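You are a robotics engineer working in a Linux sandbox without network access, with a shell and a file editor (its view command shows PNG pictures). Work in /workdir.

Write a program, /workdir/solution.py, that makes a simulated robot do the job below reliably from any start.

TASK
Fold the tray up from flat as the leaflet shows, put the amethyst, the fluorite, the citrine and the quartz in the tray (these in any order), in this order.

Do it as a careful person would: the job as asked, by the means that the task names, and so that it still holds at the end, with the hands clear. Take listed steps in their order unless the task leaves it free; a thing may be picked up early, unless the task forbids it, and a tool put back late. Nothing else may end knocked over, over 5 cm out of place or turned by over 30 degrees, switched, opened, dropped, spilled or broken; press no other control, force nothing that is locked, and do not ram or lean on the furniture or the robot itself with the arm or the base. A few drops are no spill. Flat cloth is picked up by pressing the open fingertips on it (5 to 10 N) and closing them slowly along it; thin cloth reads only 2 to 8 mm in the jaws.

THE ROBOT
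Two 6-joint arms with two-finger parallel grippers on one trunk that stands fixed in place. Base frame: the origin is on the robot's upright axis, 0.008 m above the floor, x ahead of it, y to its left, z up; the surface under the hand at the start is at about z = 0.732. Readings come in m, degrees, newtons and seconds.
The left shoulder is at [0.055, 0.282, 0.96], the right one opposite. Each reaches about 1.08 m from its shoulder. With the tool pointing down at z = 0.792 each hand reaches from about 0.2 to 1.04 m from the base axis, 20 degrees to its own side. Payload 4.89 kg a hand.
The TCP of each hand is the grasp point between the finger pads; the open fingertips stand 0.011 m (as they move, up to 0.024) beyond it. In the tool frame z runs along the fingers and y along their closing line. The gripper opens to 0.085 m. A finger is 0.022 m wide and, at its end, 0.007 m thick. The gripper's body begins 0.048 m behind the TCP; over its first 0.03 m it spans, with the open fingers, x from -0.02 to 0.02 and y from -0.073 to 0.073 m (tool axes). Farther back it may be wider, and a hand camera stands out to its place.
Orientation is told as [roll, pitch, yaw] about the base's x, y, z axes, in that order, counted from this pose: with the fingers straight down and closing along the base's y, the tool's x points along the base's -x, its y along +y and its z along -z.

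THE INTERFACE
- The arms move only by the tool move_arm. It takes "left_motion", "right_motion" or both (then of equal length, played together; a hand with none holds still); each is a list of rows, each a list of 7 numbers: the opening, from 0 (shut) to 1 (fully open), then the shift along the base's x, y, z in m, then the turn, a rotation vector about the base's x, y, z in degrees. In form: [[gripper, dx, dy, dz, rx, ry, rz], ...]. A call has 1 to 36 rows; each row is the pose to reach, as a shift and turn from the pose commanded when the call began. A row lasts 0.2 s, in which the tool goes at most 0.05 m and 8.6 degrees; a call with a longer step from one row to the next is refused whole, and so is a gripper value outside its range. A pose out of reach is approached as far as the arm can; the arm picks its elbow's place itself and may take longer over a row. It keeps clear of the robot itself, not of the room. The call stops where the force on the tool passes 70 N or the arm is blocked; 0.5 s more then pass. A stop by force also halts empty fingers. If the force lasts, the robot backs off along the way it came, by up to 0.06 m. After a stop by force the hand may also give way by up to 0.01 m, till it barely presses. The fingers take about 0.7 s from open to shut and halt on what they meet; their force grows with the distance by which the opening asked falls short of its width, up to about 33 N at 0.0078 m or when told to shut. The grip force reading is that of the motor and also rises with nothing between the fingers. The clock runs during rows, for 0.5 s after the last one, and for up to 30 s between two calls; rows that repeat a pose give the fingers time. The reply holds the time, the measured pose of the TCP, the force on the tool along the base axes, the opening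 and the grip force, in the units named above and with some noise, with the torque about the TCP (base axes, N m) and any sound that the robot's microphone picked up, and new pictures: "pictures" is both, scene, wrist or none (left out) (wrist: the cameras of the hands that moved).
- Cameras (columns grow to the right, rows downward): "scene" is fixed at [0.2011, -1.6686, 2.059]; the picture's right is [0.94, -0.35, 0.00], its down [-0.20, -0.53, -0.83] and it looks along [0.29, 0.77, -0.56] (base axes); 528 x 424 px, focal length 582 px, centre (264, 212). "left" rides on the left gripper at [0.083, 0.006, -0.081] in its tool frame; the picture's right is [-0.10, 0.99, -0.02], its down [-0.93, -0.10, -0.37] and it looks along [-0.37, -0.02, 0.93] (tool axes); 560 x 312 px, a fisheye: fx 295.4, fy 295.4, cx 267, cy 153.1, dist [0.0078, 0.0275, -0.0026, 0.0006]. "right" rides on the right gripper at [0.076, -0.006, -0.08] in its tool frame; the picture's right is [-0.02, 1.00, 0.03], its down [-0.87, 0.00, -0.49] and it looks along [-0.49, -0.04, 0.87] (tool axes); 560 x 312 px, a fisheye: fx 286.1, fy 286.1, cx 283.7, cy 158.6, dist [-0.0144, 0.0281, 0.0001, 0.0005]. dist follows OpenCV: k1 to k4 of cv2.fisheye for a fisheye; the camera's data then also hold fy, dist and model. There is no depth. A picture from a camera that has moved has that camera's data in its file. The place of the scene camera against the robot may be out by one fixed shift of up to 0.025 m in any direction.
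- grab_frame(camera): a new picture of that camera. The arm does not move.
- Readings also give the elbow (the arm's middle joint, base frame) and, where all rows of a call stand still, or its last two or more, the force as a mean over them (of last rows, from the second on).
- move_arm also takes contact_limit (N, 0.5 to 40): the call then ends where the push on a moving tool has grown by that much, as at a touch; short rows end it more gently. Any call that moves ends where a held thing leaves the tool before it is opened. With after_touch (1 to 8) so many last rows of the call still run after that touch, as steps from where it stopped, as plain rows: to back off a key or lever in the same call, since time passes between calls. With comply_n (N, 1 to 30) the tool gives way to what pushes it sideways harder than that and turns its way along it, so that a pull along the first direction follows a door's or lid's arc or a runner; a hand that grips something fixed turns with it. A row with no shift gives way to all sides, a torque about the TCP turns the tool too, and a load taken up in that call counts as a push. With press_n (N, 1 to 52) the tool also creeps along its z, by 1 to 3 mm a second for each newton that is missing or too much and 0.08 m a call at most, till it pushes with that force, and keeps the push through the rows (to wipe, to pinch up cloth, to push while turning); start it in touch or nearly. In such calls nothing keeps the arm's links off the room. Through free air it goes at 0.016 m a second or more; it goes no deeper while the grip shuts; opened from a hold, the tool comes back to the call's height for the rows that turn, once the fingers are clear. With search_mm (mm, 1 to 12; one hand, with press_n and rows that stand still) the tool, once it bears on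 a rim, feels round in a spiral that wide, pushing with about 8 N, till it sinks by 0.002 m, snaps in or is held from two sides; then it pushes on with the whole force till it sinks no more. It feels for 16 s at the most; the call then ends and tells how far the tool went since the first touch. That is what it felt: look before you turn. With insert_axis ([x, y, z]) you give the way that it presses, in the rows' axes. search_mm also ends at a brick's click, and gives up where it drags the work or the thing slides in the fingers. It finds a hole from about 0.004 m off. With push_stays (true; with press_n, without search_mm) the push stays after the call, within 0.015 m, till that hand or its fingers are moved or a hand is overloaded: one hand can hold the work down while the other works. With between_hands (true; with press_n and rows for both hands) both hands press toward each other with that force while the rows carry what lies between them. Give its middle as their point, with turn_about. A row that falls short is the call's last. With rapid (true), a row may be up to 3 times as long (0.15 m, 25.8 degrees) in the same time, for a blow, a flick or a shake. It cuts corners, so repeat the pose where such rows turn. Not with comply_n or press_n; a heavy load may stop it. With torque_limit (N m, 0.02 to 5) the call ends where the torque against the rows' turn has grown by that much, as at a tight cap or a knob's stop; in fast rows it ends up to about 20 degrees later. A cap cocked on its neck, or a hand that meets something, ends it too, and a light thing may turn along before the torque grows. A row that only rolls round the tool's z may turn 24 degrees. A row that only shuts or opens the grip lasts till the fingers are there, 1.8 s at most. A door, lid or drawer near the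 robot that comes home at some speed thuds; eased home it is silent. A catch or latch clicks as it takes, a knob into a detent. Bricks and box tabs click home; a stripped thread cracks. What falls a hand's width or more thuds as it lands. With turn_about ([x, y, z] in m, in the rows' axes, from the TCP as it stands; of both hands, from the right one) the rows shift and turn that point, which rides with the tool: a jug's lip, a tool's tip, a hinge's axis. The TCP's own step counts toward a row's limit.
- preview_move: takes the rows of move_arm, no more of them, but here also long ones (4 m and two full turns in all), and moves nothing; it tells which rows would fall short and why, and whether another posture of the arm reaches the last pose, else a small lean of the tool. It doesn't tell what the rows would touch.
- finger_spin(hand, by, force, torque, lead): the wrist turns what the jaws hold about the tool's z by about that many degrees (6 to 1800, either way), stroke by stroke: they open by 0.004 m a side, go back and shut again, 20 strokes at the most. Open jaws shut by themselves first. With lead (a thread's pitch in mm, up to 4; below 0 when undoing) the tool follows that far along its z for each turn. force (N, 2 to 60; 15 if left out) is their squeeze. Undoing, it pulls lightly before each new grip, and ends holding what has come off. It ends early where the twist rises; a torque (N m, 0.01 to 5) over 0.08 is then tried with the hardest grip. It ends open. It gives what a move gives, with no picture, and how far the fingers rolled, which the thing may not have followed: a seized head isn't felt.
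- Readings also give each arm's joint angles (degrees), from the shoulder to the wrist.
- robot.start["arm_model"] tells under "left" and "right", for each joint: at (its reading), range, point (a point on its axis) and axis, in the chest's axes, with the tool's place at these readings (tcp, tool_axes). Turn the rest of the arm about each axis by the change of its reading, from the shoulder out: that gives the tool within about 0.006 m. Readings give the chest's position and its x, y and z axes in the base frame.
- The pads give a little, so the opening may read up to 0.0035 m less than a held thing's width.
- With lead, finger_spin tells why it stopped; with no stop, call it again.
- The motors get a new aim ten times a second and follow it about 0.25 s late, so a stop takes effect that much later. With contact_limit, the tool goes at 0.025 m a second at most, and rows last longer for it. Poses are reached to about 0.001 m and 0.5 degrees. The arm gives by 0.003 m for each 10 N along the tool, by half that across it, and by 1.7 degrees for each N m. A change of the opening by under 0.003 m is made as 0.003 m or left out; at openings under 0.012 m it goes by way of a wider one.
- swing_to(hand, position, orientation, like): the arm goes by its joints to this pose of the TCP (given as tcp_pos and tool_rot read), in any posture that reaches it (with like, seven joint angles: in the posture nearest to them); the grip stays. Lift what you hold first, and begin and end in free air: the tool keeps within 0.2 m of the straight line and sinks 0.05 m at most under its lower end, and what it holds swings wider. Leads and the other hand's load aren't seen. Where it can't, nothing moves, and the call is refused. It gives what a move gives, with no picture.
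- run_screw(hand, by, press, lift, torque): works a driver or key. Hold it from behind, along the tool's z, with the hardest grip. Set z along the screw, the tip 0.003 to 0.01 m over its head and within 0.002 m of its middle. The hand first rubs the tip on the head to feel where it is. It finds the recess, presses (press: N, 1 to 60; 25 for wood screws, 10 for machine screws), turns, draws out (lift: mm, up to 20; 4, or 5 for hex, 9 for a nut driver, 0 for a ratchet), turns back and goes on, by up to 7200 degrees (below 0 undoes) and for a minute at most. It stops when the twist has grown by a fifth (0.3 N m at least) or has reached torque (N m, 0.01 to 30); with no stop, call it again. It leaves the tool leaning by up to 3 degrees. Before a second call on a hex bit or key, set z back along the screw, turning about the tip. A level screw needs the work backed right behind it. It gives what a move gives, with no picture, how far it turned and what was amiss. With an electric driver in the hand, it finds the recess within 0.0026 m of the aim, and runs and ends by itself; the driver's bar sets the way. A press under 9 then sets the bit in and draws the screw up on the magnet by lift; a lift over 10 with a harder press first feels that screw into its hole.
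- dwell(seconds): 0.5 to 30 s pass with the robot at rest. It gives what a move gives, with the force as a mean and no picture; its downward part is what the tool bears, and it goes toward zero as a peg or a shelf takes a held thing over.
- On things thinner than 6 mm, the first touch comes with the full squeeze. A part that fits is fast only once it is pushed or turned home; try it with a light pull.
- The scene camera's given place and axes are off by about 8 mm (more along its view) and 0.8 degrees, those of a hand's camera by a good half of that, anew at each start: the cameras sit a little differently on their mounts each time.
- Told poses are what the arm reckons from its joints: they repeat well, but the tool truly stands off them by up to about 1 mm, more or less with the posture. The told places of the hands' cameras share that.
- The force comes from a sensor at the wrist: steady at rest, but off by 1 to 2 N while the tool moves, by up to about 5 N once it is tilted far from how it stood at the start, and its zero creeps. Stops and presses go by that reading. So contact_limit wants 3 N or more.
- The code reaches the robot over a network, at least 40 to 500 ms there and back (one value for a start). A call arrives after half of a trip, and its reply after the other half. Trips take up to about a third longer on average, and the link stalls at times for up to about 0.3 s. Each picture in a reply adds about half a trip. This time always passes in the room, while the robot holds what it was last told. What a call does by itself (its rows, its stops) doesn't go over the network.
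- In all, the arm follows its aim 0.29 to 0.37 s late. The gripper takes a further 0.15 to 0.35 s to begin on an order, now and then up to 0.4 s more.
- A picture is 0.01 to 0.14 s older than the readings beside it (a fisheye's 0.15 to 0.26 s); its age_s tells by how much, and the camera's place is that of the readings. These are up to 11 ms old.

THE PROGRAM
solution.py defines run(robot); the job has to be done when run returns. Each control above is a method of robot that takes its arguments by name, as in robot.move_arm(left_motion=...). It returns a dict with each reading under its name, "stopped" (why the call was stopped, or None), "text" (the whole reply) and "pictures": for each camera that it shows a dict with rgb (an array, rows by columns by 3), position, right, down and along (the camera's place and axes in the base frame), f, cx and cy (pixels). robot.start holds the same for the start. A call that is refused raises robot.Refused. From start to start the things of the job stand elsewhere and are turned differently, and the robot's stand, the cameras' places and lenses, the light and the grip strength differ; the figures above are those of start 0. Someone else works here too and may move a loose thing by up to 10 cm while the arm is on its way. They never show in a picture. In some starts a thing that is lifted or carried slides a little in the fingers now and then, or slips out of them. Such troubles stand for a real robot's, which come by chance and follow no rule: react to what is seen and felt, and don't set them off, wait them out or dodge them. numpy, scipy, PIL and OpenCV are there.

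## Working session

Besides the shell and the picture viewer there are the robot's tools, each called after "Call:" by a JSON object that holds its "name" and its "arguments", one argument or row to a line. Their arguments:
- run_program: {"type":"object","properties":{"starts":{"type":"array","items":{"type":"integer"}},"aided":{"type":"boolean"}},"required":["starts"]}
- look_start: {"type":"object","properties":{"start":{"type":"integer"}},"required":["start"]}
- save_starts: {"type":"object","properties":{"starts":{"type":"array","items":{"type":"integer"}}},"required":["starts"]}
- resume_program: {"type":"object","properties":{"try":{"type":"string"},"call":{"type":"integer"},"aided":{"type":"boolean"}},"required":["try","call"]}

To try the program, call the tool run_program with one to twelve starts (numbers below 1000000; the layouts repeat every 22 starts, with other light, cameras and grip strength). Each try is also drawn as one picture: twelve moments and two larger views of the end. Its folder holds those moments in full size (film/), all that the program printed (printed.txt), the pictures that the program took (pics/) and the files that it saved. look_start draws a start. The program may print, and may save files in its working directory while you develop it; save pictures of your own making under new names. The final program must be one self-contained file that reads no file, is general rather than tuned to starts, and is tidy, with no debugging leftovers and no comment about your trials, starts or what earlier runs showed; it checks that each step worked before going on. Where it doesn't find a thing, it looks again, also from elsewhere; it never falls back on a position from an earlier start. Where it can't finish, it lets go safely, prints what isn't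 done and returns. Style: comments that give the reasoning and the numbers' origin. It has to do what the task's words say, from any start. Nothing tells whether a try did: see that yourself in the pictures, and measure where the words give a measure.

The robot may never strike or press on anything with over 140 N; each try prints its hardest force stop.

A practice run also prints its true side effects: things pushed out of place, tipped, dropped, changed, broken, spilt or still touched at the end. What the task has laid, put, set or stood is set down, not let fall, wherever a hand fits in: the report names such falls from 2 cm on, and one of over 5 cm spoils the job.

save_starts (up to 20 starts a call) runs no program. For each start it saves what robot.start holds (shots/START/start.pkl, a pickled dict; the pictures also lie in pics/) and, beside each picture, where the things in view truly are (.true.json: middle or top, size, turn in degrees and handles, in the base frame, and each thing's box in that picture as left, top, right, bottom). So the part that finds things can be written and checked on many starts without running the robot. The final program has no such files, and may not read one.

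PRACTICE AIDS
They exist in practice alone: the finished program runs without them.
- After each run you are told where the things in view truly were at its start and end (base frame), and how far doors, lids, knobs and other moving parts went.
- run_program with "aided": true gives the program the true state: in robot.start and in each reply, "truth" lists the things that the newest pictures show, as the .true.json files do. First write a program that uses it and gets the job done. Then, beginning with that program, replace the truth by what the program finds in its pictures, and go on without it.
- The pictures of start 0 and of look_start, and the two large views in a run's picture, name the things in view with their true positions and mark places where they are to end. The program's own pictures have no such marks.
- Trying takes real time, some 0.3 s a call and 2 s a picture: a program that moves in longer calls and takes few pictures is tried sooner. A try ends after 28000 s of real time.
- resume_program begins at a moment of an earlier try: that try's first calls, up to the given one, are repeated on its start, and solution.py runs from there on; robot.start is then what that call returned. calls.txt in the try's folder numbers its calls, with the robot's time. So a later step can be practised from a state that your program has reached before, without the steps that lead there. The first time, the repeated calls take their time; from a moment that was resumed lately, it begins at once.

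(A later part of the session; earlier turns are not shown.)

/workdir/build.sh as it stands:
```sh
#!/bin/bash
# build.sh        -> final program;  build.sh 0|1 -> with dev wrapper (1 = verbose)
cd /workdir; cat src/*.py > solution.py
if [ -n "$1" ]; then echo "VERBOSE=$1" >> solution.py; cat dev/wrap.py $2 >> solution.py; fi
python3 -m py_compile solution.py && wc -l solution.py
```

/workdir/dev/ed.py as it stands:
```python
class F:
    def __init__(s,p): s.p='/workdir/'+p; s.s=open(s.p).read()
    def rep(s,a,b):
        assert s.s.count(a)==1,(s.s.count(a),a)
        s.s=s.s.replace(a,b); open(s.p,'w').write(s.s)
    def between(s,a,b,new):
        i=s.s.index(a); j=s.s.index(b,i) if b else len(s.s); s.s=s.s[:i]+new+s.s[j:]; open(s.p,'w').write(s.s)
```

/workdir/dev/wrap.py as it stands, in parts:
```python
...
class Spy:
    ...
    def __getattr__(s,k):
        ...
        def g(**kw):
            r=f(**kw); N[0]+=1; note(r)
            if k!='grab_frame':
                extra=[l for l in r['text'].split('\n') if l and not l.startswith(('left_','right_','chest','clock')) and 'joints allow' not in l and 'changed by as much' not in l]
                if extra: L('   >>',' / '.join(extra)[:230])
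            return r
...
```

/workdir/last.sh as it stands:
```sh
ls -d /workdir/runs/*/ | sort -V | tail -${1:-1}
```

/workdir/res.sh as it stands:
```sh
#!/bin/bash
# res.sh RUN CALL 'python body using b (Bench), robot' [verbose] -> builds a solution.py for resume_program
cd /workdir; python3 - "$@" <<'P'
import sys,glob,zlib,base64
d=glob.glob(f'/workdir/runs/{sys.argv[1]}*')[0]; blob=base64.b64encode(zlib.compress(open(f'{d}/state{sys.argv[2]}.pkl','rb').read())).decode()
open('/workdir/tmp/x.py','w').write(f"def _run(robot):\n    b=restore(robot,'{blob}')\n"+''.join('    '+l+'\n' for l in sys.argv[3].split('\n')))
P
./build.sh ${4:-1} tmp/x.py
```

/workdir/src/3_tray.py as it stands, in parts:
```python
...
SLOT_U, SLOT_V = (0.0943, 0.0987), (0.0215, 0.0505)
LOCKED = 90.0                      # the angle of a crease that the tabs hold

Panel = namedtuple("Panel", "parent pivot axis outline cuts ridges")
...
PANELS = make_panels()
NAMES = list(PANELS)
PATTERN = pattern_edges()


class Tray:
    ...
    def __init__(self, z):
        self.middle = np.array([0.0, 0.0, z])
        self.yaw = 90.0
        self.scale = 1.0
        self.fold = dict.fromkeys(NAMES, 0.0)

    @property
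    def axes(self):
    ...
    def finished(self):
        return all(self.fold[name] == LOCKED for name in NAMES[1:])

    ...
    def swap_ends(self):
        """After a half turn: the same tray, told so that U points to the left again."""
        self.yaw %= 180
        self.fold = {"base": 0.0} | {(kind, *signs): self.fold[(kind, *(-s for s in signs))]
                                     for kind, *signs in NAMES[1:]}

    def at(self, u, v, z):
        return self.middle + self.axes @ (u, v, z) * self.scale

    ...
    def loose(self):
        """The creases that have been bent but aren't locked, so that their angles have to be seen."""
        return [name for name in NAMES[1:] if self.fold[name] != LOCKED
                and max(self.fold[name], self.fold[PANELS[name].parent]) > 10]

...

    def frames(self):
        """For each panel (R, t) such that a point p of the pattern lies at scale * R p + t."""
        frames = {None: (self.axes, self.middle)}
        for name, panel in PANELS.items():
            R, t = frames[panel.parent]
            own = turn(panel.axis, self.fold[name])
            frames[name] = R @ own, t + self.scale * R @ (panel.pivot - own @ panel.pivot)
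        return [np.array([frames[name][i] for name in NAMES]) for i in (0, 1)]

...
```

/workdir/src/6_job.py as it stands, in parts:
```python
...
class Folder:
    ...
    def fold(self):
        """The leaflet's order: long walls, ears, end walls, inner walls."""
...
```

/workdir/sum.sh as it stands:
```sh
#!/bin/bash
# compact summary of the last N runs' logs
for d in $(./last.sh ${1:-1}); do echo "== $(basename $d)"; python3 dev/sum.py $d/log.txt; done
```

Call:
{"name": "run_program", "arguments": {
  "starts": [112],
  "aided": true
}}

```text
start 112: the program ran to its end; ended at 806 s after 342 calls; force stops 0; side effects: none; picture: runs/035_start112/film.png
truly, at the start (base frame, m): tray middle [0.852, -0.056, 0.743], turned 109.0 degrees; amethyst middle [0.925, 0.287, 0.762], turned 72.0 degrees; tray inside top [0.849, -0.057, 0.744], turned 109.0 degrees; fluorite middle [0.983, 0.077, 0.763], turned -40.0 degrees; citrine middle [0.739, -0.286, 0.765], turned -148.0 degrees; quartz middle [0.727, -0.396, 0.761], turned -17.0 degrees; tray right inner wall middle [0.793, 0.116, 0.743], turned to 0.0 degrees (shut 90.0, open 0.0); tray right back ear middle [0.723, 0.037, 0.743], turned to 0.0 degrees (shut 90.0, open 0.0); tray right wall top middle [0.801, 0.091, 0.743], turned to 0.0 degrees (shut 90.0, open 0.0); tray right outer wall middle [0.81, 0.065, 0.743], turned to 0.0 degrees (shut 90.0, open 0.0); tray right front ear middle [0.896, 0.098, 0.743], turned to 0.0 degrees (shut 90.0, open 0.0); tray back wall middle [0.764, -0.086, 0.743], turned to 0.0 degrees (shut 90.0, open 0.0); tray left back ear middle [0.808, -0.209, 0.743], turned to 0.0 degrees (shut 90.0, open 0.0); specimen jar middle [0.825, -0.553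, 0.809], turned 153.0 degrees
truly, at the end (base frame, m): tray middle [0.791, -0.006, 0.743], turned -95.0 degrees; amethyst middle [0.827, 0.027, 0.765], turned -5.0 degrees; tray inside top [0.795, -0.006, 0.744], turned -95.0 degrees; fluorite middle [0.764, 0.033, 0.766], turned -5.0 degrees; citrine middle [0.821, -0.046, 0.768], turned 174.0 degrees; quartz middle [0.757, -0.04, 0.764], turned -5.0 degrees; specimen jar middle [0.825, -0.553, 0.809], turned 153.0 degrees
truly, parts that move: tray right inner wall turns from 90 (shut) to 0 (open) degrees: 0 at the start, 0 to 109.2 on the way, 91.4 at the end; tray right back ear turns from 90 (shut) to 0 (open) degrees: 0 at the start, -23.9 to 168.9 on the way, 89.6 at the end; tray right wall top turns from 90 (shut) to 0 (open) degrees: 0 at the start, 0 to 98.7 on the way, 87.7 at the end; tray right outer wall turns from 90 (shut) to 0 (open) degrees: 0 at the start, 0 to 90.5 on the way, 89.4 at the end; tray right front ear turns from 90 (shut) to 0 (open) degrees: 0 at the start, -22.6 to 165.4 on the way, 89.6 at the end; tray back wall turns from 90 (shut) to 0 (open) degrees: 0 at the start, 0 to 144.6 on the way, 89.4 at the end; tray left back ear turns from 90 (shut) to 0 (open) degrees: 0 at the start, -23.9 to 166.4 on the way, 89.6 at the end; tray left inner wall turns from 90 (shut) to 0 (open) degrees: 0 at the start, 0 to 100.7 on the way, 90.1 at the end
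```

```bash
cd /workdir && ./sum.sh; grep -e carry -e let_go -e minerals_in $(./last.sh)/log.txt | tail -14 | cut -c1-150
```

```text
== 035_start112
S map4 to map4 site(0.705,-0.02) citr t c fluo t c map4 site(0.707,-0.) sl sl LOST#83(0.20) S sl sl W sh W E E E E Q F F T#205 ** P T#239 ** P sh in0 amet t c in1 fluo t c in2 citr t c in3 quar t c in4 | err 2.4 share 0.65
#53 t114 let_go  L1,0,-1/53 R-0,0,-0/0 | 
#275 t647 minerals_in [] L0,-0,-0/0 R-0,0,0/0 | 
#287 t681 carry True (37,-32,5) L1,0,1/44 R0,0,0/0 | amet=(827,27,765,-5,0)
#290 t686 let_go  L1,-0,-0/52 R0,-0,0/0 | 
#292 t688 minerals_in [(36.0, -28.0)] L1,-0,-1/0 R0,-0,0/0 | 
#303 t718 carry True (36,32,6) L1,-0,-0/45 R0,0,0/0 | fluo=(764,33,766,-5,0)
#306 t723 let_go  L1,-0,-1/53 R0,-0,0/0 | 
#308 t726 minerals_in [(36.0, -26.0), (36.0, 24.0)] L1,0,-0/0 R0,-0,0/0 | 
#320 t758 carry True (-37,-33,5) L1,0,-0/0 R0,0,0/49 | citr=(821,-46,767,174,0)
#323 t763 let_go  L1,-0,-1/0 R0,0,-0/58 | 
#325 t766 minerals_in [(36.0, -26.0), (-38.0, -24.0), (36.0, 24.0)] L1,0,-1/0 R0,0,0/0 | 
#336 t794 carry True (-37,32,6) L1,0,-1/0 R0,-0,0/44 | quar=(757,-40,764,-5,0)
#339 t800 let_go  L1,-0,-1/0 R0,0,0/52 | 
#341 t802 minerals_in [(36.0, -26.0), (-38.0, -20.0), (-32.0, 32.0), (36.0, 22.0)] L1,-0,-1/0 R0,-0,0/0 | 
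```

View /workdir/runs/035_start112/film.png

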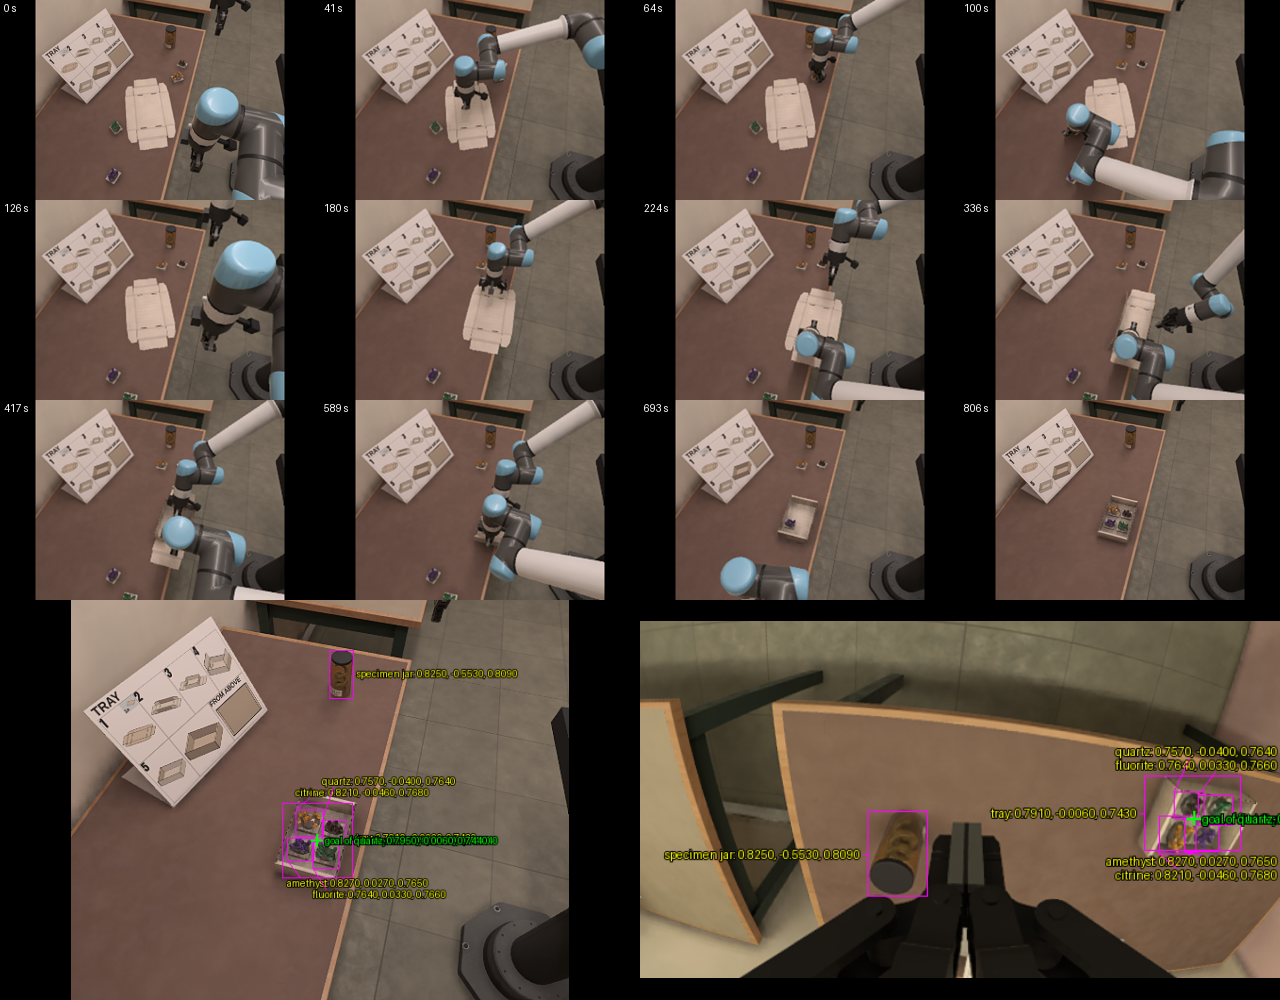

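```bash
cd /workdir && sed -n '/^#7[0-9] /,/^#9[0-9] /p' $(./last.sh)/log.txt | cut -c1-150; grep 'fit_tray \[0.[67]' $(./last.sh)/log.txt | cut -c1-150
```

```text
#72    >> stopped in row 3 (right hand): the held thing left the tool; the commanded pose is now the measured one
#73 t150 slide_blank  L0,-0,-0/0 R-0,0,0/85 | tray=(750,-57,743,109,0)
#75 t152 fit_tray [1.] err 0.5,-0.4,-0.0;0.3  L0,-0,-0/0 R-0,0,-0/0 | 
#80    >> stopped in row 3 (right hand): the held thing left the tool; the commanded pose is now the measured one
#81 t166 slide_blank  L0,-1,-0/0 R-0,0,0/85 | tray=(740,-60,743,90,0)
#83 t170 fit_tray [0.2] err 14.5,3.3,-0.0;-9.9  L0,-0,-0/0 R0,-0,0/0 | 
#83 t170 search_tray  L0,-0,-0/0 R0,-0,0/0 | 
#83 t170 fit_tray [1.] err 0.6,-0.4,-0.0;-0.1  L0,-0,-0/0 R0,-0,0/0 | 
#85 t173 fit_tray [1.] err 0.5,-0.4,-0.0;-0.1  L0,-0,-0/0 R0,0,0/0 | 
#90    >> stopped in row 3 (right hand): the held thing left the tool; the commanded pose is now the measured one
#116 t256 fit_tray [0.76] err 0.1,-0.4,-0.0;0.0 lfe~-9 rfe~-12 L-5,0,40/0 R1,0,-0/0 | 
#142 t341 fit_tray [0.75] err 1.0,0.3,-0.0;-0.2 lfe~-7 rfe~-16 lbe~-11 rbe~-14 L-4,0,39/0 R1,0,-0/0 | 
#148 t356 fit_tray [0.76] err 2.2,0.3,-0.0;-0.9 lfe~-15 rfe~88 lbe~-11 rbe~-17 L-3,0,38/0 R1,0,-0/0 | 
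#154 t371 fit_tray [0.68] err 2.4,0.1,-0.0;-1.0 lfe~-18 rfe~88 lbe~-11 rbe~89 L-3,0,38/0 R1,0,-0/0 | 
#158 t378 fit_tray [0.65] err 0.6,0.4,-0.0;0.2 lfe~-14 rfe~88 lbe~-13 rbe~85 L-0,-0,-0/0 R1,0,-0/0 | 
#162 t387 fit_tray [0.73] err 0.5,-0.4,-0.0;0.1 lfe~-17 rfe~88 lbe~-14 rbe~85 L0,-0,0/0 R-6,-2,25/0 | tray=(708,1,743,-95,0)
#168 t402 fit_tray [0.68] err -0.3,0.1,-0.0;0.1 lfe~90 rfe~88 lbe~-14 rbe~85 L-0,-0,0/0 R-5,-2,25/0 | 
#174 t417 fit_tray [0.7] err 0.3,-0.2,-0.0;0.1 lfe~90 rfe~88 lbe~87 rbe~85 L-0,-0,-0/0 R-4,-1,24/0 | 
#186 t447 fit_tray [0.76] err 0.8,-0.7,-0.0;0.5 low~37 lwt~3 lfe~88 rfe~88 lbe~87 rbe~85 L-0,-0,0/0 R-0,-2,26/0 | 
#190 t454 fit_tray [0.79] err 0.1,0.6,-0.0;0.3 low~36 lwt~6 lfe~88 rfe~88 lbe~87 rbe~89 L-0,-0,-0/0 R1,0,0/0 | 
#194 t463 fit_tray [0.78] err 0.5,0.4,-0.0;0.1 low~36 lwt~6 lfe~88 rfe~88 lbe~87 rbe~89 L-7,2,26/0 R2,0,-0/0 | 
#200 t479 fit_tray [0.76] err 0.2,0.5,-0.0;-0.1 low~36 lwt~6 lfe~88 rfe~88 row~37 rwt~4 lbe~87 rbe~88 L-3,1,25/0 R1,0,0/0 | 
#226 t541 fit_tray [0.77] err 0.7,-0.0,-0.0;0.0 low~36 lwt~6 lfe~88 lbe~87 L-0,0,24/0 R1,1,0/0 | 
```

```bash
cd /workdir/dev && python3 - <<'E'
from ed import F
f=F('src/3_tray.py')
f.rep('''LOCKED = 90.0                      # the angle of a crease that the tabs hold
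''','')
f.rep('''        self.fold = dict.fromkeys(NAMES, 0.0)
''','''        self.fold = dict.fromkeys(NAMES, 0.0)
        self.locked = set()  # the creases that the tabs hold square
''')
f.rep("return all(self.fold[name] == LOCKED for name in NAMES[1:])","return self.locked == set(CREASES)")
f.between('        self.fold = {"base": 0.0} |','    def at(self','''        opposite = {name: (name[0], *(-sign for sign in name[1:])) for name in CREASES}
        self.fold = {opposite.get(name, name): angle for name, angle in self.fold.items()}
        self.locked = {opposite[name] for name in self.locked}

''')
f.between('        return [name for name in NAMES[1:] if self.fold[name] != LOCKED','    def frames','''        return [name for name in CREASES if name not in self.locked
                and max(self.fold[name], self.fold[PANELS[name].parent]) > 10]

    def lock(self, end):
        """The tabs hold this end square, and through its ears the long walls."""
        self.locked |= {name for name in CREASES if name[0] == "wall" or name[1] == end}
        self.fold.update(dict.fromkeys(self.locked, 90.0))

''')
f.rep("NAMES = list(PANELS)\n","NAMES = list(PANELS)\nCREASES = NAMES[1:]  # each named after the panel that it carries\n")
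E
cd .. && ./build.sh 1
```

```text
1522 solution.py
```

Call:
{"name": "run_program", "arguments": {
  "starts": [116,117,122,123,113,114],
  "aided": true
}}

```text
start 116: the program ran to its end; ended at 906 s after 360 calls; force stops 0; side effects: none; picture: runs/036_start116/film.png
truly, at the start (base frame, m): tray middle [0.789, 0.076, 0.748], turned -60.0 degrees; amethyst middle [0.945, 0.324, 0.767], turned -27.0 degrees; tray inside top [0.792, 0.078, 0.75], turned -60.0 degrees; fluorite middle [0.679, 0.388, 0.768], turned 169.0 degrees; citrine middle [0.817, -0.268, 0.767], turned 57.0 degrees; quartz middle [0.665, -0.124, 0.767], turned -89.0 degrees; tray left inner wall middle [0.698, 0.234, 0.748], turned to 0.0 degrees (shut 90.0, open 0.0); tray left wall top middle [0.712, 0.21, 0.748], turned to 0.0 degrees (shut 90.0, open 0.0); tray left outer wall middle [0.725, 0.187, 0.748], turned to 0.0 degrees (shut 90.0, open 0.0); tray left front ear middle [0.644, 0.143, 0.748], turned to 0.0 degrees (shut 90.0, open 0.0); tray left back ear middle [0.803, 0.235, 0.748], turned to 0.0 degrees (shut 90.0, open 0.0); specimen jar middle [0.645, -0.389, 0.818], turned -121.0 degrees; tray front wall middle [0.708, 0.03, 0.748], turned to 0.0 degrees (shut 90.0, open 0.0); tray right front ear middle [0.774, -0.083, 0.748], turned to 0.0 degrees (shut 90.0, open 0.0); tray back wall middle [0.87, 0.123, 0.748], turned to 0.0 degrees (shut 90.0, open 0.0); tray right outer wall middle [0.852, -0.034, 0.748], turned to 0.0 degrees (shut 90.0, open 0.0)
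truly, at the end (base frame, m): tray middle [0.706, 0.214, 0.748], turned 84.0 degrees; amethyst middle [0.743, 0.247, 0.77], turned -6.0 degrees; tray inside top [0.702, 0.214, 0.75], turned 84.0 degrees; fluorite middle [0.679, 0.255, 0.771], turned 174.0 degrees; citrine middle [0.672, 0.18, 0.77], turned -6.0 degrees; quartz middle [0.736, 0.174, 0.77], turned -6.0 degrees; specimen jar middle [0.645, -0.389, 0.818], turned -121.0 degrees; tray right wall top middle [0.716, 0.314, 0.797], turned to 88.7 degrees (shut 90.0, open 0.0); tray right outer wall middle [0.717, 0.317, 0.773], turned to 89.4 degrees (shut 90.0, open 0.0); tray right inner wall middle [0.716, 0.31, 0.773], turned to 90.5 degrees (shut 90.0, open 0.0); tray back wall middle [0.637, 0.221, 0.773], turned to 90.0 degrees (shut 90.0, open 0.0); tray front wall middle [0.775, 0.207, 0.773], turned to 89.4 degrees (shut 90.0, open 0.0)
truly, parts that move: tray left inner wall turns from 90 (shut) to 0 (open) degrees: 0 at the start, 0 to 108.7 on the way, 91.9 at the end; tray left wall top turns from 90 (shut) to 0 (open) degrees: 0 at the start, 0 to 98.9 on the way, 87.2 at the end; tray left outer wall turns from 90 (shut) to 0 (open) degrees: 0 at the start, 0 to 90.6 on the way, 89.4 at the end; tray left front ear turns from 90 (shut) to 0 (open) degrees: 0 at the start, -26 to 165.7 on the way, 89.6 at the end; tray left back ear turns from 90 (shut) to 0 (open) degrees: 0 at the start, -27.9 to 166.6 on the way, 89.6 at the end; tray front wall turns from 90 (shut) to 0 (open) degrees: 0 at the start, 0 to 145.3 on the way, 89.4 at the end; tray right front ear turns from 90 (shut) to 0 (open) degrees: 0 at the start, -26 to 167.5 on the way, 89.6 at the end; tray back wall turns from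 90 (shut) to 0 (open) degrees: 0 at the start, 0 to 146.5 on the way, 90 at the end

start 117: the program ran to its end; ended at 999 s after 417 calls; force stops 0; side effects: none; picture: runs/036_start117/film.png
truly, at the start (base frame, m): tray middle [0.751, 0.037, 0.747], turned -129.0 degrees; amethyst middle [0.908, 0.243, 0.767], turned 69.0 degrees; tray inside top [0.754, 0.034, 0.748], turned -129.0 degrees; fluorite middle [0.905, 0.332, 0.768], turned 129.0 degrees; citrine middle [0.816, -0.336, 0.766], turned -18.0 degrees; quartz middle [0.685, -0.204, 0.767], turned 43.0 degrees; tray right inner wall middle [0.637, -0.105, 0.747], turned to 0.0 degrees (shut 90.0, open 0.0); tray right wall top middle [0.654, -0.084, 0.747], turned to 0.0 degrees (shut 90.0, open 0.0); tray right front ear middle [0.598, -0.007, 0.747], turned to 0.0 degrees (shut 90.0, open 0.0); tray right outer wall middle [0.671, -0.062, 0.747], turned to 0.0 degrees (shut 90.0, open 0.0); tray right back ear middle [0.74, -0.122, 0.747], turned to 0.0 degrees (shut 90.0, open 0.0); tray front wall middle [0.679, 0.095, 0.747], turned to 0.0 degrees (shut 90.0, open 0.0); tray left front ear middle [0.762, 0.196, 0.747], turned to 0.0 degrees (shut 90.0, open 0.0); tray back wall middle [0.824, -0.022, 0.747], turned to 0.0 degrees (shut 90.0, open 0.0)
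truly, at the end (base frame, m): tray middle [0.673, 0.13, 0.747], turned 97.0 degrees; amethyst middle [0.701, 0.171, 0.77], turned 7.0 degrees; tray inside top [0.669, 0.13, 0.748], turned 97.0 degrees; fluorite middle [0.637, 0.162, 0.771], turned -173.0 degrees; citrine middle [0.647, 0.09, 0.769], turned 7.0 degrees; quartz middle [0.71, 0.097, 0.77], turned 8.0 degrees; mounted finch middle [0.756, -0.479, 0.822], turned -95.0 degrees; tray right wall top middle [0.661, 0.23, 0.795], turned to 92.1 degrees (shut 90.0, open 0.0); tray right outer wall middle [0.66, 0.233, 0.771], turned to 89.4 degrees (shut 90.0, open 0.0); tray right inner wall middle [0.661, 0.226, 0.771], turned to 87.0 degrees (shut 90.0, open 0.0)
truly, parts that move: tray right inner wall turns from 90 (shut) to 0 (open) degrees: 0 at the start, 0 to 98.9 on the way, 87 at the end; tray right wall top turns from 90 (shut) to 0 (open) degrees: 0 at the start, 0 to 99.3 on the way, 92.1 at the end; tray right front ear turns from 90 (shut) to 0 (open) degrees: 0 at the start, -25.6 to 167.2 on the way, 89.6 at the end; tray right outer wall turns from 90 (shut) to 0 (open) degrees: 0 at the start, 0 to 90.5 on the way, 89.4 at the end; tray right back ear turns from 90 (shut) to 0 (open) degrees: 0 at the start, -26.1 to 165.2 on the way, 89.6 at the end; tray front wall turns from 90 (shut) to 0 (open) degrees: 0 at the start, 0 to 145.2 on the way, 89.4 at the end; tray left front ear turns from 90 (shut) to 0 (open) degrees: 0 at the start, -25.6 to 166.4 on the way, 89.6 at the end; tray back wall turns from 90 (shut) to 0 (open) degrees: 0 at the start, 0 to 145.4 on the way, 89.7 at the end

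start 122: the program ran to its end; ended at 859 s after 346 calls; force stops 0; side effects: none; picture: runs/036_start122/film.png
truly, at the start (base frame, m): tray middle [0.793, -0.107, 0.748], turned 43.0 degrees; amethyst middle [0.813, 0.155, 0.768], turned -78.0 degrees; tray inside top [0.79, -0.104, 0.749], turned 43.0 degrees; fluorite middle [0.738, 0.294, 0.768], turned 22.0 degrees; citrine middle [0.643, -0.332, 0.767], turned 88.0 degrees; quartz middle [0.746, -0.334, 0.768], turned -32.0 degrees; tray left inner wall middle [0.659, -0.23, 0.748], turned to 0.0 degrees (shut 90.0, open 0.0); tray left wall top middle [0.679, -0.212, 0.748], turned to 0.0 degrees (shut 90.0, open 0.0); tray left outer wall middle [0.699, -0.193, 0.748], turned to 0.0 degrees (shut 90.0, open 0.0); tray left front ear middle [0.759, -0.263, 0.748], turned to 0.0 degrees (shut 90.0, open 0.0); tray left back ear middle [0.635, -0.128, 0.748], turned to 0.0 degrees (shut 90.0, open 0.0); tray front wall middle [0.856, -0.176, 0.748], turned to 0.0 degrees (shut 90.0, open 0.0); tray back wall middle [0.73, -0.039, 0.748], turned to 0.0 degrees (shut 90.0, open 0.0); tray right outer wall middle [0.887, -0.021, 0.748], turned to 0.0 degrees (shut 90.0, open 0.0)
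truly, at the end (base frame, m): tray middle [0.727, -0.126, 0.748], turned -94.0 degrees; amethyst middle [0.763, -0.091, 0.771], turned -5.0 degrees; tray inside top [0.731, -0.126, 0.749], turned -94.0 degrees; fluorite middle [0.698, -0.086, 0.771], turned -3.0 degrees; citrine middle [0.693, -0.16, 0.77], turned -4.0 degrees; quartz middle [0.756, -0.165, 0.771], turned -3.0 degrees; mounted finch middle [0.727, 0.476, 0.823], turned 24.0 degrees; tray right wall top middle [0.72, -0.226, 0.796], turned to 87.3 degrees (shut 90.0, open 0.0); tray right outer wall middle [0.72, -0.229, 0.772], turned to 89.4 degrees (shut 90.0, open 0.0); tray right inner wall middle [0.72, -0.222, 0.772], turned to 91.8 degrees (shut 90.0, open 0.0)
truly, parts that move: tray left inner wall turns from 90 (shut) to 0 (open) degrees: 0 at the start, 0 to 109.2 on the way, 91.9 at the end; tray left wall top turns from 90 (shut) to 0 (open) degrees: 0 at the start, 0 to 99.5 on the way, 87.2 at the end; tray left outer wall turns from 90 (shut) to 0 (open) degrees: 0 at the start, 0 to 90.5 on the way, 89.4 at the end; tray left front ear turns from 90 (shut) to 0 (open) degrees: 0 at the start, -23.9 to 166.9 on the way, 89.6 at the end; tray left back ear turns from 90 (shut) to 0 (open) degrees: 0 at the start, -19.4 to 164.8 on the way, 89.6 at the end; tray front wall turns from 90 (shut) to 0 (open) degrees: 0 at the start, 0 to 144.6 on the way, 90 at the end; tray back wall turns from 90 (shut) to 0 (open) degrees: 0 at the start, 0 to 142.9 on the way, 89.4 at the end; tray right outer wall turns from 90 (shut) to 0 (open) degrees: 0 at the start, 0 to 90.5 on the way, 89.4 at the end

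start 123: the program ran to its end; ended at 874 s after 350 calls; force stops 0; side effects: none; picture: runs/036_start123/film.png
truly, at the start (base frame, m): tray middle [0.698, -0.088, 0.747], turned 179.0 degrees; amethyst middle [0.672, 0.14, 0.768], turned 38.0 degrees; tray inside top [0.698, -0.092, 0.748], turned 179.0 degrees; fluorite middle [0.694, 0.306, 0.767], turned -26.0 degrees; citrine middle [0.705, -0.348, 0.766], turned 102.0 degrees; quartz middle [0.947, -0.407, 0.766], turned -71.0 degrees; tray right front ear middle [0.57, 0.007, 0.747], turned to 0.0 degrees (shut 90.0, open 0.0); tray front wall middle [0.701, 0.005, 0.747], turned to 0.0 degrees (shut 90.0, open 0.0); tray right wall top middle [0.543, -0.084, 0.747], turned to 0.0 degrees (shut 90.0, open 0.0); tray back wall middle [0.696, -0.181, 0.747], turned to 0.0 degrees (shut 90.0, open 0.0); tray right outer wall middle [0.571, -0.085, 0.747], turned to -0.0 degrees (shut 90.0, open 0.0); tray right inner wall middle [0.517, -0.084, 0.747], turned to 0.0 degrees (shut 90.0, open 0.0); tray left back ear middle [0.826, -0.183, 0.747], turned to 0.0 degrees (shut 90.0, open 0.0); tray right back ear middle [0.566, -0.177, 0.747], turned to 0.0 degrees (shut 90.0, open 0.0); tray left outer wall middle [0.826, -0.091, 0.747], turned to 0.0 degrees (shut 90.0, open 0.0); tray left front ear middle [0.831, 0.001, 0.747], turned to 0.0 degrees (shut 90.0, open 0.0)
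truly, at the end (base frame, m): tray middle [0.681, -0.065, 0.747], turned -95.0 degrees; amethyst middle [0.718, -0.029, 0.771], turned -5.0 degrees; tray inside top [0.685, -0.065, 0.748], turned -95.0 degrees; fluorite middle [0.655, -0.024, 0.77], turned -4.0 degrees; citrine middle [0.71, -0.103, 0.769], turned 175.0 degrees; quartz middle [0.647, -0.098, 0.769], turned -5.0 degrees; specimen jar middle [0.782, 0.5, 0.817], turned -79.0 degrees; tray right wall top middle [0.672, -0.164, 0.795], turned to 89.0 degrees (shut 90.0, open 0.0); tray right outer wall middle [0.672, -0.168, 0.771], turned to 89.4 degrees (shut 90.0, open 0.0); tray right inner wall middle [0.673, -0.161, 0.771], turned to 90.2 degrees (shut 90.0, open 0.0)
truly, parts that move: tray right front ear turns from 90 (shut) to 0 (open) degrees: 0 at the start, -22.8 to 165.5 on the way, 89.6 at the end; tray front wall turns from 90 (shut) to 0 (open) degrees: 0 at the start, 0 to 144.1 on the way, 90 at the end; tray right wall top turns from 90 (shut) to 0 (open) degrees: 0 at the start, 0 to 99.3 on the way, 89 at the end; tray back wall turns from 90 (shut) to 0 (open) degrees: 0 at the start, 0 to 144.3 on the way, 89.4 at the end; tray right outer wall turns from 90 (shut) to 0 (open) degrees: -0 at the start, -0.1 to 90.5 on the way, 89.4 at the end; tray right inner wall turns from 90 (shut) to 0 (open) degrees: 0 at the start, 0 to 109.2 on the way, 90.2 at the end; tray left back ear turns from 90 (shut) to 0 (open) degrees: 0 at the start, -23.3 to 164.1 on the way, 89.6 at the end; tray right back ear turns from 90 (shut) to 0 (open) degrees: 0 at the start, -23.3 to 166.6 on the way, 89.6 at the end

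start 113: the program ran to its end; ended at 738 s after 292 calls; force stops 0; side effects: none; picture: runs/036_start113/film.png
truly, at the start (base frame, m): tray middle [0.781, 0.079, 0.747], turned -96.0 degrees; amethyst middle [0.774, 0.43, 0.768], turned 24.0 degrees; tray inside top [0.785, 0.079, 0.748], turned -96.0 degrees; fluorite middle [0.867, 0.351, 0.767], turned -156.0 degrees; citrine middle [0.859, -0.192, 0.768], turned 62.0 degrees; quartz middle [0.699, -0.346, 0.766], turned -129.0 degrees; tray right inner wall middle [0.762, -0.102, 0.747], turned to 0.0 degrees (shut 90.0, open 0.0); tray right wall top middle [0.765, -0.075, 0.747], turned to 0.0 degrees (shut 90.0, open 0.0); tray right front ear middle [0.676, -0.041, 0.747], turned to 0.0 degrees (shut 90.0, open 0.0); tray right outer wall middle [0.768, -0.048, 0.747], turned to 0.0 degrees (shut 90.0, open 0.0); tray left front ear middle [0.703, 0.218, 0.747], turned to 0.0 degrees (shut 90.0, open 0.0); tray right back ear middle [0.859, -0.06, 0.747], turned to 0.0 degrees (shut 90.0, open 0.0); tray left inner wall middle [0.8, 0.26, 0.747], turned to 0.0 degrees (shut 90.0, open 0.0); tray left wall top middle [0.797, 0.233, 0.747], turned to 0.0 degrees (shut 90.0, open 0.0); tray left outer wall middle [0.794, 0.206, 0.747], turned to 0.0 degrees (shut 90.0, open 0.0); tray front wall middle [0.689, 0.089, 0.747], turned to 0.0 degrees (shut 90.0, open 0.0)
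truly, at the end (base frame, m): tray middle [0.721, 0.04, 0.747], turned 90.0 degrees; amethyst middle [0.69, 0.078, 0.771], turned 0.0 degrees; tray inside top [0.717, 0.04, 0.748], turned 90.0 degrees; fluorite middle [0.755, 0.077, 0.77], turned 180.0 degrees; citrine middle [0.753, 0.004, 0.771], turned -1.0 degrees; quartz middle [0.69, 0.004, 0.769], turned 180.0 degrees; mounted finch middle [0.769, 0.64, 0.822], turned 106.0 degrees
truly, parts that move: tray right inner wall turns from 90 (shut) to 0 (open) degrees: 0 at the start, 0 to 109.1 on the way, 91.2 at the end; tray right wall top turns from 90 (shut) to 0 (open) degrees: 0 at the start, 0 to 99.5 on the way, 88 at the end; tray right front ear turns from 90 (shut) to 0 (open) degrees: 0 at the start, -23.2 to 166.9 on the way, 89.6 at the end; tray right outer wall turns from 90 (shut) to 0 (open) degrees: 0 at the start, 0 to 90.5 on the way, 89.4 at the end; tray left front ear turns from 90 (shut) to 0 (open) degrees: 0 at the start, -23.2 to 165.3 on the way, 89.6 at the end; tray right back ear turns from 90 (shut) to 0 (open) degrees: 0 at the start, -22.7 to 166 on the way, 89.6 at the end; tray left inner wall turns from 90 (shut) to 0 (open) degrees: 0 at the start, 0 to 108.5 on the way, 88.6 at the end; tray left wall top turns from 90 (shut) to 0 (open) degrees: 0 at the start, 0 to 99.5 on the way, 90.5 at the end

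start 114: the program ran to its end; ended at 533 s after 211 calls; force stops 1, the hardest at 70 N; side effects: none; picture: runs/036_start114/film.png
truly, at the start (base frame, m): tray middle [0.788, -0.093, 0.746], turned 81.0 degrees; amethyst middle [1.011, 0.222, 0.768], turned 131.0 degrees; tray inside top [0.784, -0.093, 0.748], turned 81.0 degrees; fluorite middle [0.834, 0.25, 0.769], turned -133.0 degrees; citrine middle [0.706, -0.409, 0.768], turned 65.0 degrees; quartz middle [0.984, -0.117, 0.765], turned -99.0 degrees; tray left inner wall middle [0.759, -0.273, 0.746], turned to 0.0 degrees (shut 90.0, open 0.0); tray left wall top middle [0.764, -0.246, 0.746], turned to 0.0 degrees (shut 90.0, open 0.0); tray left back ear middle [0.677, -0.207, 0.746], turned to 0.0 degrees (shut 90.0, open 0.0); tray left outer wall middle [0.768, -0.219, 0.746], turned to 0.0 degrees (shut 90.0, open 0.0); tray left front ear middle [0.858, -0.237, 0.746], turned to 0.0 degrees (shut 90.0, open 0.0); tray right back ear middle [0.719, 0.05, 0.746], turned to 0.0 degrees (shut 90.0, open 0.0); tray back wall middle [0.696, -0.078, 0.746], turned to 0.0 degrees (shut 90.0, open 0.0); tray right inner wall middle [0.817, 0.086, 0.746], turned to 0.0 degrees (shut 90.0, open 0.0); tray right wall top middle [0.813, 0.06, 0.746], turned to 0.0 degrees (shut 90.0, open 0.0); tray right outer wall middle [0.809, 0.033, 0.746], turned to 0.0 degrees (shut 90.0, open 0.0)
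truly, at the end (base frame, m): tray middle [0.721, -0.017, 0.746], turned -88.0 degrees; amethyst middle [1.011, 0.222, 0.768], turned 131.0 degrees; tray inside top [0.725, -0.017, 0.748], turned -88.0 degrees; fluorite middle [0.834, 0.25, 0.769], turned -133.0 degrees; citrine middle [0.706, -0.409, 0.768], turned 65.0 degrees; quartz middle [0.984, -0.117, 0.765], turned -99.0 degrees
truly, parts that move: tray left inner wall turns from 90 (shut) to 0 (open) degrees: 0 at the start, 0 to 61.6 on the way, 31.2 at the end; tray left wall top turns from 90 (shut) to 0 (open) degrees: 0 at the start, 0 to 99.2 on the way, 57.1 at the end; tray left back ear turns from 90 (shut) to 0 (open) degrees: 0 at the start, -24.3 to 165.6 on the way, 86.7 at the end; tray left outer wall turns from 90 (shut) to 0 (open) degrees: 0 at the start, 0 to 90.5 on the way, 52 at the end; tray left front ear turns from 90 (shut) to 0 (open) degrees: 0 at the start, -23.8 to 166.6 on the way, 87.6 at the end; tray right back ear turns from 90 (shut) to 0 (open) degrees: 0 at the start, -24.3 to 166 on the way, 89.6 at the end; tray back wall turns from 90 (shut) to 0 (open) degrees: 0 at the start, 0 to 144.7 on the way, 88.1 at the end; tray right inner wall turns from 90 (shut) to 0 (open) degrees: 0 at the start, 0 to 109 on the way, 90.1 at the end
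Stopped: a folding stroke was stopped (stopped in row 3 (right hand): the force on the tool passed its limit at 70 N (the readings are from after the stop); the commanded pose is now the measured one). Not done: folding the tray, putting in the amethyst, putting in the fluorite, putting in the citrine, putting in the quartz.
```

```bash
cd /workdir && ./sum.sh 6
```

```text
== 036_start113
S map4 to map4 site(0.638,0.04) sl sl sl W sh W E E E E Q F F T#152 ** P T#186 ** P sh in0 fluo t c in1 amet t c in2 citr t c in3 quar t c in4 | err 1.1 share 0.74
== 036_start114
S map4 to map4 site(0.638,-0.02) sl sl sl W sh W E E E E Q F F T#154 ** P T#188 [#197 stops so far: 1, the hardest at 70 N / stopped in row 3 (right hand): the force on the too] [#199 stops so far: 1, the hardest at 70 N] [#200 stops so far: 1, the hardest at 70 N] [#201 stops so far: 1, the hardest at 70 N] [#203 stops so far: 1, the hardest at 70 N] [#204 stops so far: 1, the hardest at 70 N] [#205 stops so far: 1, the hardest at 70 N] [#206 stops so far: 1, the hardest at 70 N] [#207 stops so far: 1, the hardest at 70 N] [#208 stops so far: 1, the hardest at 70 N] sh [#209 stops so far: 1, the hardest at 70 N] [#211 stops so far: 1, the hardest at 70 N] | err 1.3 share 0.76
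== 036_start116
S map4 to map4 site(0.622,0.22) quar t c fluo t c map4 site(0.622,0.22) sl sl LOST#86(0.20) S sl sl sl [#123 left hand out of reach, approached as far as the arm can: row 12 (row 12: the arm would me] W sh [#149 left hand out of reach, approached as far as the arm can: row 12 (row 12: the arm would me] W E E E E Q F F T#218 ** P T#253 ** P sh in0 amet t c in1 fluo t c in2 quar t c in3 citr t c in4 | err 1.2 share 0.81
== 036_start117
S map4 to map4 site(0.59,0.12) quar t c amet t c map4 site(0.59,0.12) sl sl LOST#84(0.17) S sl sl [#112 left hand out of reach, approached as far as the arm can: row 12 (row 12: the arm would me] W sh [#138 left hand out of reach, approached as far as the arm can: row 12 (row 12: the arm would me] W E E E E Q F [#197 left hand out of reach, approached as far as the arm can: row 10 (row 10: the arm would me] [#198 left hand out of reach, approached as far as the arm can: row 1 (row 1: the arm would meet] [#199 left hand out of reach, approached as far as the arm can: row 1 (row 1: the arm would meet] F [#203 left hand out of reach, approached as far as the arm can: row 10 (row 10: the arm would me] [#204 left hand out of reach, approached as far as the arm can: row 1 (row 1: the arm would meet] [#205 left hand out of reach, approached as far as the arm can: row 1 (row 1: the arm would mee | err 1.8 share 0.76
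== 036_start122
S map4 to map4 site(0.644,-0.12) citr t c quar t c map4 site(0.644,-0.12) sl sl LOST#80(0.20) S sl sl W sh W E E E E Q F F T#205 ** P T#241 ** P sh in0 amet t c in1 fluo t c in2 quar t c in3 citr t c in4 | err 1.1 share 0.81
== 036_start123
S map4 to map4 site(0.596,-0.06) amet t c map4 site(0.596,-0.06) sl sl LOST#68(0.11) S sl LOST#78(0.14) S sl LOST#88(0.26) S sl sl W sh W E E E E Q F F T#210 ** P T#244 ** P sh in0 fluo t c in1 quar t c in2 citr t c in3 amet t c in4 | err 2.5 share 0.82
```

```bash
cd /workdir; sed -n '/^#18[3-9] /,/^#199 /p' runs/036_start114/log.txt | cut -c1-150; grep SNAP runs/036_start114/log.txt | tr '\n' ' '; echo; sed -n '/^#197 /,/^#222 /p' runs/036_start117/log.txt | cut -c1-240 | head -24; grep -A2 '^#112 ' runs/036_start117/log.txt | cut -c1-240 | head -3
```

```text
#183 t460 fit_tray [0.92] err 0.2,0.6,0.5;0.4 lbe~88 low~38 lwt~1 lfe~89 L-0,-0,-1/0 R-7,-3,25/0 | 
#185 t467 push (107,-1,86) L-1,1,-0/0 R-6,-2,25/0 | liw=4 low=87 lwt=5
#186 t470 push (69,-1,65) L1,2,2/0 R-6,-3,25/0 | lbe=90 lfe=90 liw=13 low=90 lwt=55
#188 t485 push (100,-0,59) L-1,-0,2/51 R-5,-3,25/0 | liw=8
#188 t485 tip_inner_wall  L-1,-0,2/51 R-5,-3,25/0 | 
#189 t487 push (92,-0,48) L1,2,2/45 R-5,-3,25/0 | lwt=71
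#190 t488 push (88,-1,36) L-1,0,2/45 R-5,-3,25/0 | lwt=91
#191 t490 push (89,-1,31) L-0,-1,4/36 R-4,-3,25/0 | liw=21 lwt=99
#192 t491 push (92,-1,25) L-1,-2,4/27 R-5,-2,24/0 | liw=45
#193 t493 push (91,-1,20) L-0,-1,3/30 R-5,-3,25/0 | 
#194 t495 push (87,-1,6) L-1,-2,1/36 R-5,-2,25/0 | liw=48
#195 t496 push (90,-0,5) L-0,-5,-3/30 R-5,-2,25/0 | liw=56
#196 t497 push (92,-0,6) L-0,-7,-1/26 R-4,-2,24/0 | liw=60
#197    >> stops so far: 1, the hardest at 70 N / stopped in row 3 (right hand): the force on the tool passed its limit at 70 N (the readings are from
#198    >> stops so far: 1, the hardest at 70 N / stopped in row 4 (left hand): the held thing left the tool; the commanded pose is now the measured o
#199    >> stops so far: 1, the hardest at 70 N
#66 SNAP #75 SNAP #104 SNAP #136 SNAP #176 SNAP #208 SNAP 
#197    >> left hand out of reach, approached as far as the arm can: row 10 (row 10: the arm would meet the robot's body; short by 0.028 m and 0.0 degrees)
#198    >> left hand out of reach, approached as far as the arm can: row 1 (row 1: the arm would meet the robot's body; short by 0.003 m and 0.0 degrees)
#198 t495 push (180,89,24) L-1,-2,-1/0 R-5,-4,24/0 | 
#199    >> left hand out of reach, approached as far as the arm can: row 1 (row 1: the arm would meet the robot's body; short by 0.015 m and 0.0 degrees)
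#199 t496 push (180,89,25) L-1,-2,-2/0 R-5,-4,24/0 | 
#199 t496 lift_flap  L-1,-2,-2/0 R-5,-4,24/0 | 
#202 t501 search_crease low~15 L-1,-0,0/0 R-6,-4,25/0 | 
#202 t501 fit_tray [0.96] err -1.1,-0.6,-0.3;0.3 bw~86 row~38 rwt~1 rbe~90 lbe~88 fw~79 low~2 lwt~-2 rfe~87 lfe~86 L-1,-0,0/0 R-6,-4,25/0 | 
#203    >> left hand out of reach, approached as far as the arm can: row 10 (row 10: the arm would meet the robot's body; short by 0.028 m and 0.0 degrees)
#204    >> left hand out of reach, approached as far as the arm can: row 1 (row 1: the arm would meet the robot's body; short by 0.009 m and 0.0 degrees)
#204 t506 push (180,91,29) L-2,-3,-2/0 R-5,-4,24/0 | 
#205    >> left hand out of reach, approached as far as the arm can: row 1 (row 1: the arm would meet the robot's body; short by 0.015 m and 0.0 degrees)
#205 t507 push (180,91,29) L-2,-3,-1/0 R-5,-4,24/0 | 
#205 t507 lift_flap  L-2,-3,-1/0 R-5,-4,24/0 | 
#208 t511 search_crease low~15 L-1,-1,0/0 R-4,-3,26/0 | 
#208 t511 fit_tray [0.96] err -0.5,-0.4,-0.3;0.3 bw~86 row~38 rwt~1 rbe~90 lbe~88 fw~78 low~3 lwt~-3 rfe~87 lfe~86 L-1,-1,0/0 R-4,-3,26/0 | 
#209    >> left hand out of reach, approached as far as the arm can: row 10 (row 10: the arm would meet the robot's body; short by 0.025 m and 0.0 degrees)
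#210    >> left hand out of reach, approached as far as the arm can: row 1 (row 1: the arm would meet the robot's body; short by 0.012 m and 0.0 degrees)
#210 t516 push (179,93,29) L-1,-2,-1/0 R-4,-3,26/0 | 
#211    >> left hand out of reach, approached as far as the arm can: row 1 (row 1: the arm would meet the robot's body; short by 0.015 m and 0.0 degrees)
#211 t517 push (179,93,29) L-1,-2,-1/0 R-3,-3,26/0 | 
#211 t517 lift_flap  L-1,-2,-1/0 R-3,-3,26/0 | 
#214 t522 search_crease low~15 L-1,-0,-0/0 R-4,-3,26/0 | 
#214 t522 fit_tray [0.96] err -0.6,-0.3,-0.3;0.3 bw~86 row~38 rwt~1 rbe~90 lbe~88 fw~78 low~3 lwt~-3 rfe~87 lfe~86 L-1,-0,-0/0 R-4,-3,26/0 | 
#112    >> left hand out of reach, approached as far as the arm can: row 12 (row 12: the arm would meet the robot's body; short by 0.011 m and 0.0 degrees)
#113 t252 push (10,50,20) L-12,-1,10/0 R-4,-0,39/0 | fw=142 lfe=-14 rfe=-14
#115 t270 push (9,99,23) L-1,-2,-1/0 R-2,-0,38/0 | fw=87 lfe=-11 rfe=-11 tray=(595,112,747,-85,0)
```

```bash
cd /workdir && grep -h -m3 -i preview dev/*.py | cut -c1-160 | head -5; sed -n '197,198p' runs/036_start114/calls.txt | cut -c1-400; sed -i "s|+f\"/{rig.last\[h+'_grip_width'\]\*1e3:.0f}\" for h in HANDS)|+f\"/{rig.last[h+'_grip_width']*1e3:.0f}/{rig.last[h+'_grip_force']:.0f}\" for h in HANDS)|; s|'chest','clock'))|'chest','clock','stops so far'))|" dev/wrap.py && ./res.sh 036_start114 176 'f=Folder(b,b.tray.moved(b.tray.middle,b.tray.yaw))
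r=robot.preview_move(left_motion=[[0,-0.1,0,0,0,0,0],[0,-0.5,0,0,0,0,0]]); L({k:v for k,v in r.items()})
r=robot.preview_move(left_motion=[[0,0,0,0.05,0,0,0]]); L({k:v for k,v in r.items()})
f.lock_end("left")'
```

```text
            r=robot.preview_move(left_motion=[np.r_[0,b.p-a.p,Rotation.from_matrix(b.R@a.R.T).as_rotvec(degrees=True)].tolist() for b in P])
197 498.4 s move_arm
198 500.1 s move_arm
1528 solution.py
```

Call:
{"name": "resume_program", "arguments": {
  "try": "036_start114",
  "call": 176,
  "aided": true
}}

```text
start 114: the program ran to its end; ended at 522 s after 35 calls; force stops 0; side effects: mn tray is still touched; picture: runs/037_start114/film.png
truly, at the start (base frame, m): tray middle [0.788, -0.093, 0.746], turned 81.0 degrees; amethyst middle [1.011, 0.222, 0.768], turned 131.0 degrees; tray inside top [0.784, -0.093, 0.748], turned 81.0 degrees; fluorite middle [0.834, 0.25, 0.769], turned -133.0 degrees; citrine middle [0.706, -0.409, 0.768], turned 65.0 degrees; quartz middle [0.984, -0.117, 0.765], turned -99.0 degrees; tray left inner wall middle [0.759, -0.273, 0.746], turned to 0.0 degrees (shut 90.0, open 0.0); tray left wall top middle [0.764, -0.246, 0.746], turned to 0.0 degrees (shut 90.0, open 0.0); tray left back ear middle [0.677, -0.207, 0.746], turned to 0.0 degrees (shut 90.0, open 0.0); tray left outer wall middle [0.768, -0.219, 0.746], turned to 0.0 degrees (shut 90.0, open 0.0); tray left front ear middle [0.858, -0.237, 0.746], turned to 0.0 degrees (shut 90.0, open 0.0); tray right back ear middle [0.719, 0.05, 0.746], turned to 0.0 degrees (shut 90.0, open 0.0); tray back wall middle [0.696, -0.078, 0.746], turned to 0.0 degrees (shut 90.0, open 0.0); tray right inner wall middle [0.817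, 0.086, 0.746], turned to 0.0 degrees (shut 90.0, open 0.0); tray right wall top middle [0.813, 0.06, 0.746], turned to 0.0 degrees (shut 90.0, open 0.0); tray right outer wall middle [0.809, 0.033, 0.746], turned to 0.0 degrees (shut 90.0, open 0.0)
truly, at the end (base frame, m): tray middle [0.642, -0.019, 0.746], turned -89.0 degrees; amethyst middle [1.011, 0.222, 0.768], turned 131.0 degrees; tray inside top [0.646, -0.019, 0.748], turned -89.0 degrees; fluorite middle [0.834, 0.25, 0.769], turned -133.0 degrees; citrine middle [0.706, -0.409, 0.768], turned 65.0 degrees; quartz middle [0.984, -0.117, 0.765], turned -99.0 degrees; tray front wall middle [0.573, -0.02, 0.771], turned to 89.4 degrees (shut 90.0, open 0.0); tray back wall middle [0.711, -0.017, 0.771], turned to 89.4 degrees (shut 90.0, open 0.0); tray right inner wall middle [0.644, -0.115, 0.771], turned to 90.1 degrees (shut 90.0, open 0.0); tray right outer wall middle [0.644, -0.122, 0.771], turned to 89.4 degrees (shut 90.0, open 0.0); tray right wall top middle [0.644, -0.119, 0.794], turned to 89.0 degrees (shut 90.0, open 0.0); tray right front ear middle [0.605, -0.12, 0.77], turned to 89.6 degrees (shut 90.0, open 0.0); tray left inner wall middle [0.64, 0.078, 0.771], turned to 91.0 degrees (shut 90.0, open 0.0); tray left wall top middle [0.639, 0.082, 0.795], turned to 88.2 degrees (shut 90.0, open 0.0); tray left outer wall middle [0.639, 0.085, 0.771], turned to 89.4 degrees (shut 90.0, open 0.0); tray left front ear middle [0.601, 0.081, 0.77], turned to 89.6 degrees (shut 90.0, open 0.0)
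truly, parts that move: tray left inner wall turns from 90 (shut) to 0 (open) degrees: 0 at the start, 0 to 108.4 on the way, 91 at the end; tray left wall top turns from 90 (shut) to 0 (open) degrees: 0 at the start, 0 to 99.7 on the way, 88.2 at the end; tray left back ear turns from 90 (shut) to 0 (open) degrees: 0 at the start, -24.3 to 165.6 on the way, 90 at the end; tray left outer wall turns from 90 (shut) to 0 (open) degrees: 0 at the start, 0 to 90.5 on the way, 89.4 at the end; tray left front ear turns from 90 (shut) to 0 (open) degrees: 0 at the start, -23.8 to 166.6 on the way, 89.6 at the end; tray right back ear turns from 90 (shut) to 0 (open) degrees: 0 at the start, -24.3 to 166 on the way, 89.6 at the end; tray back wall turns from 90 (shut) to 0 (open) degrees: 0 at the start, 0 to 144.7 on the way, 89.4 at the end; tray right inner wall turns from 90 (shut) to 0 (open) degrees: 0 at the start, 0 to 109 on the way, 90.1 at the end
```

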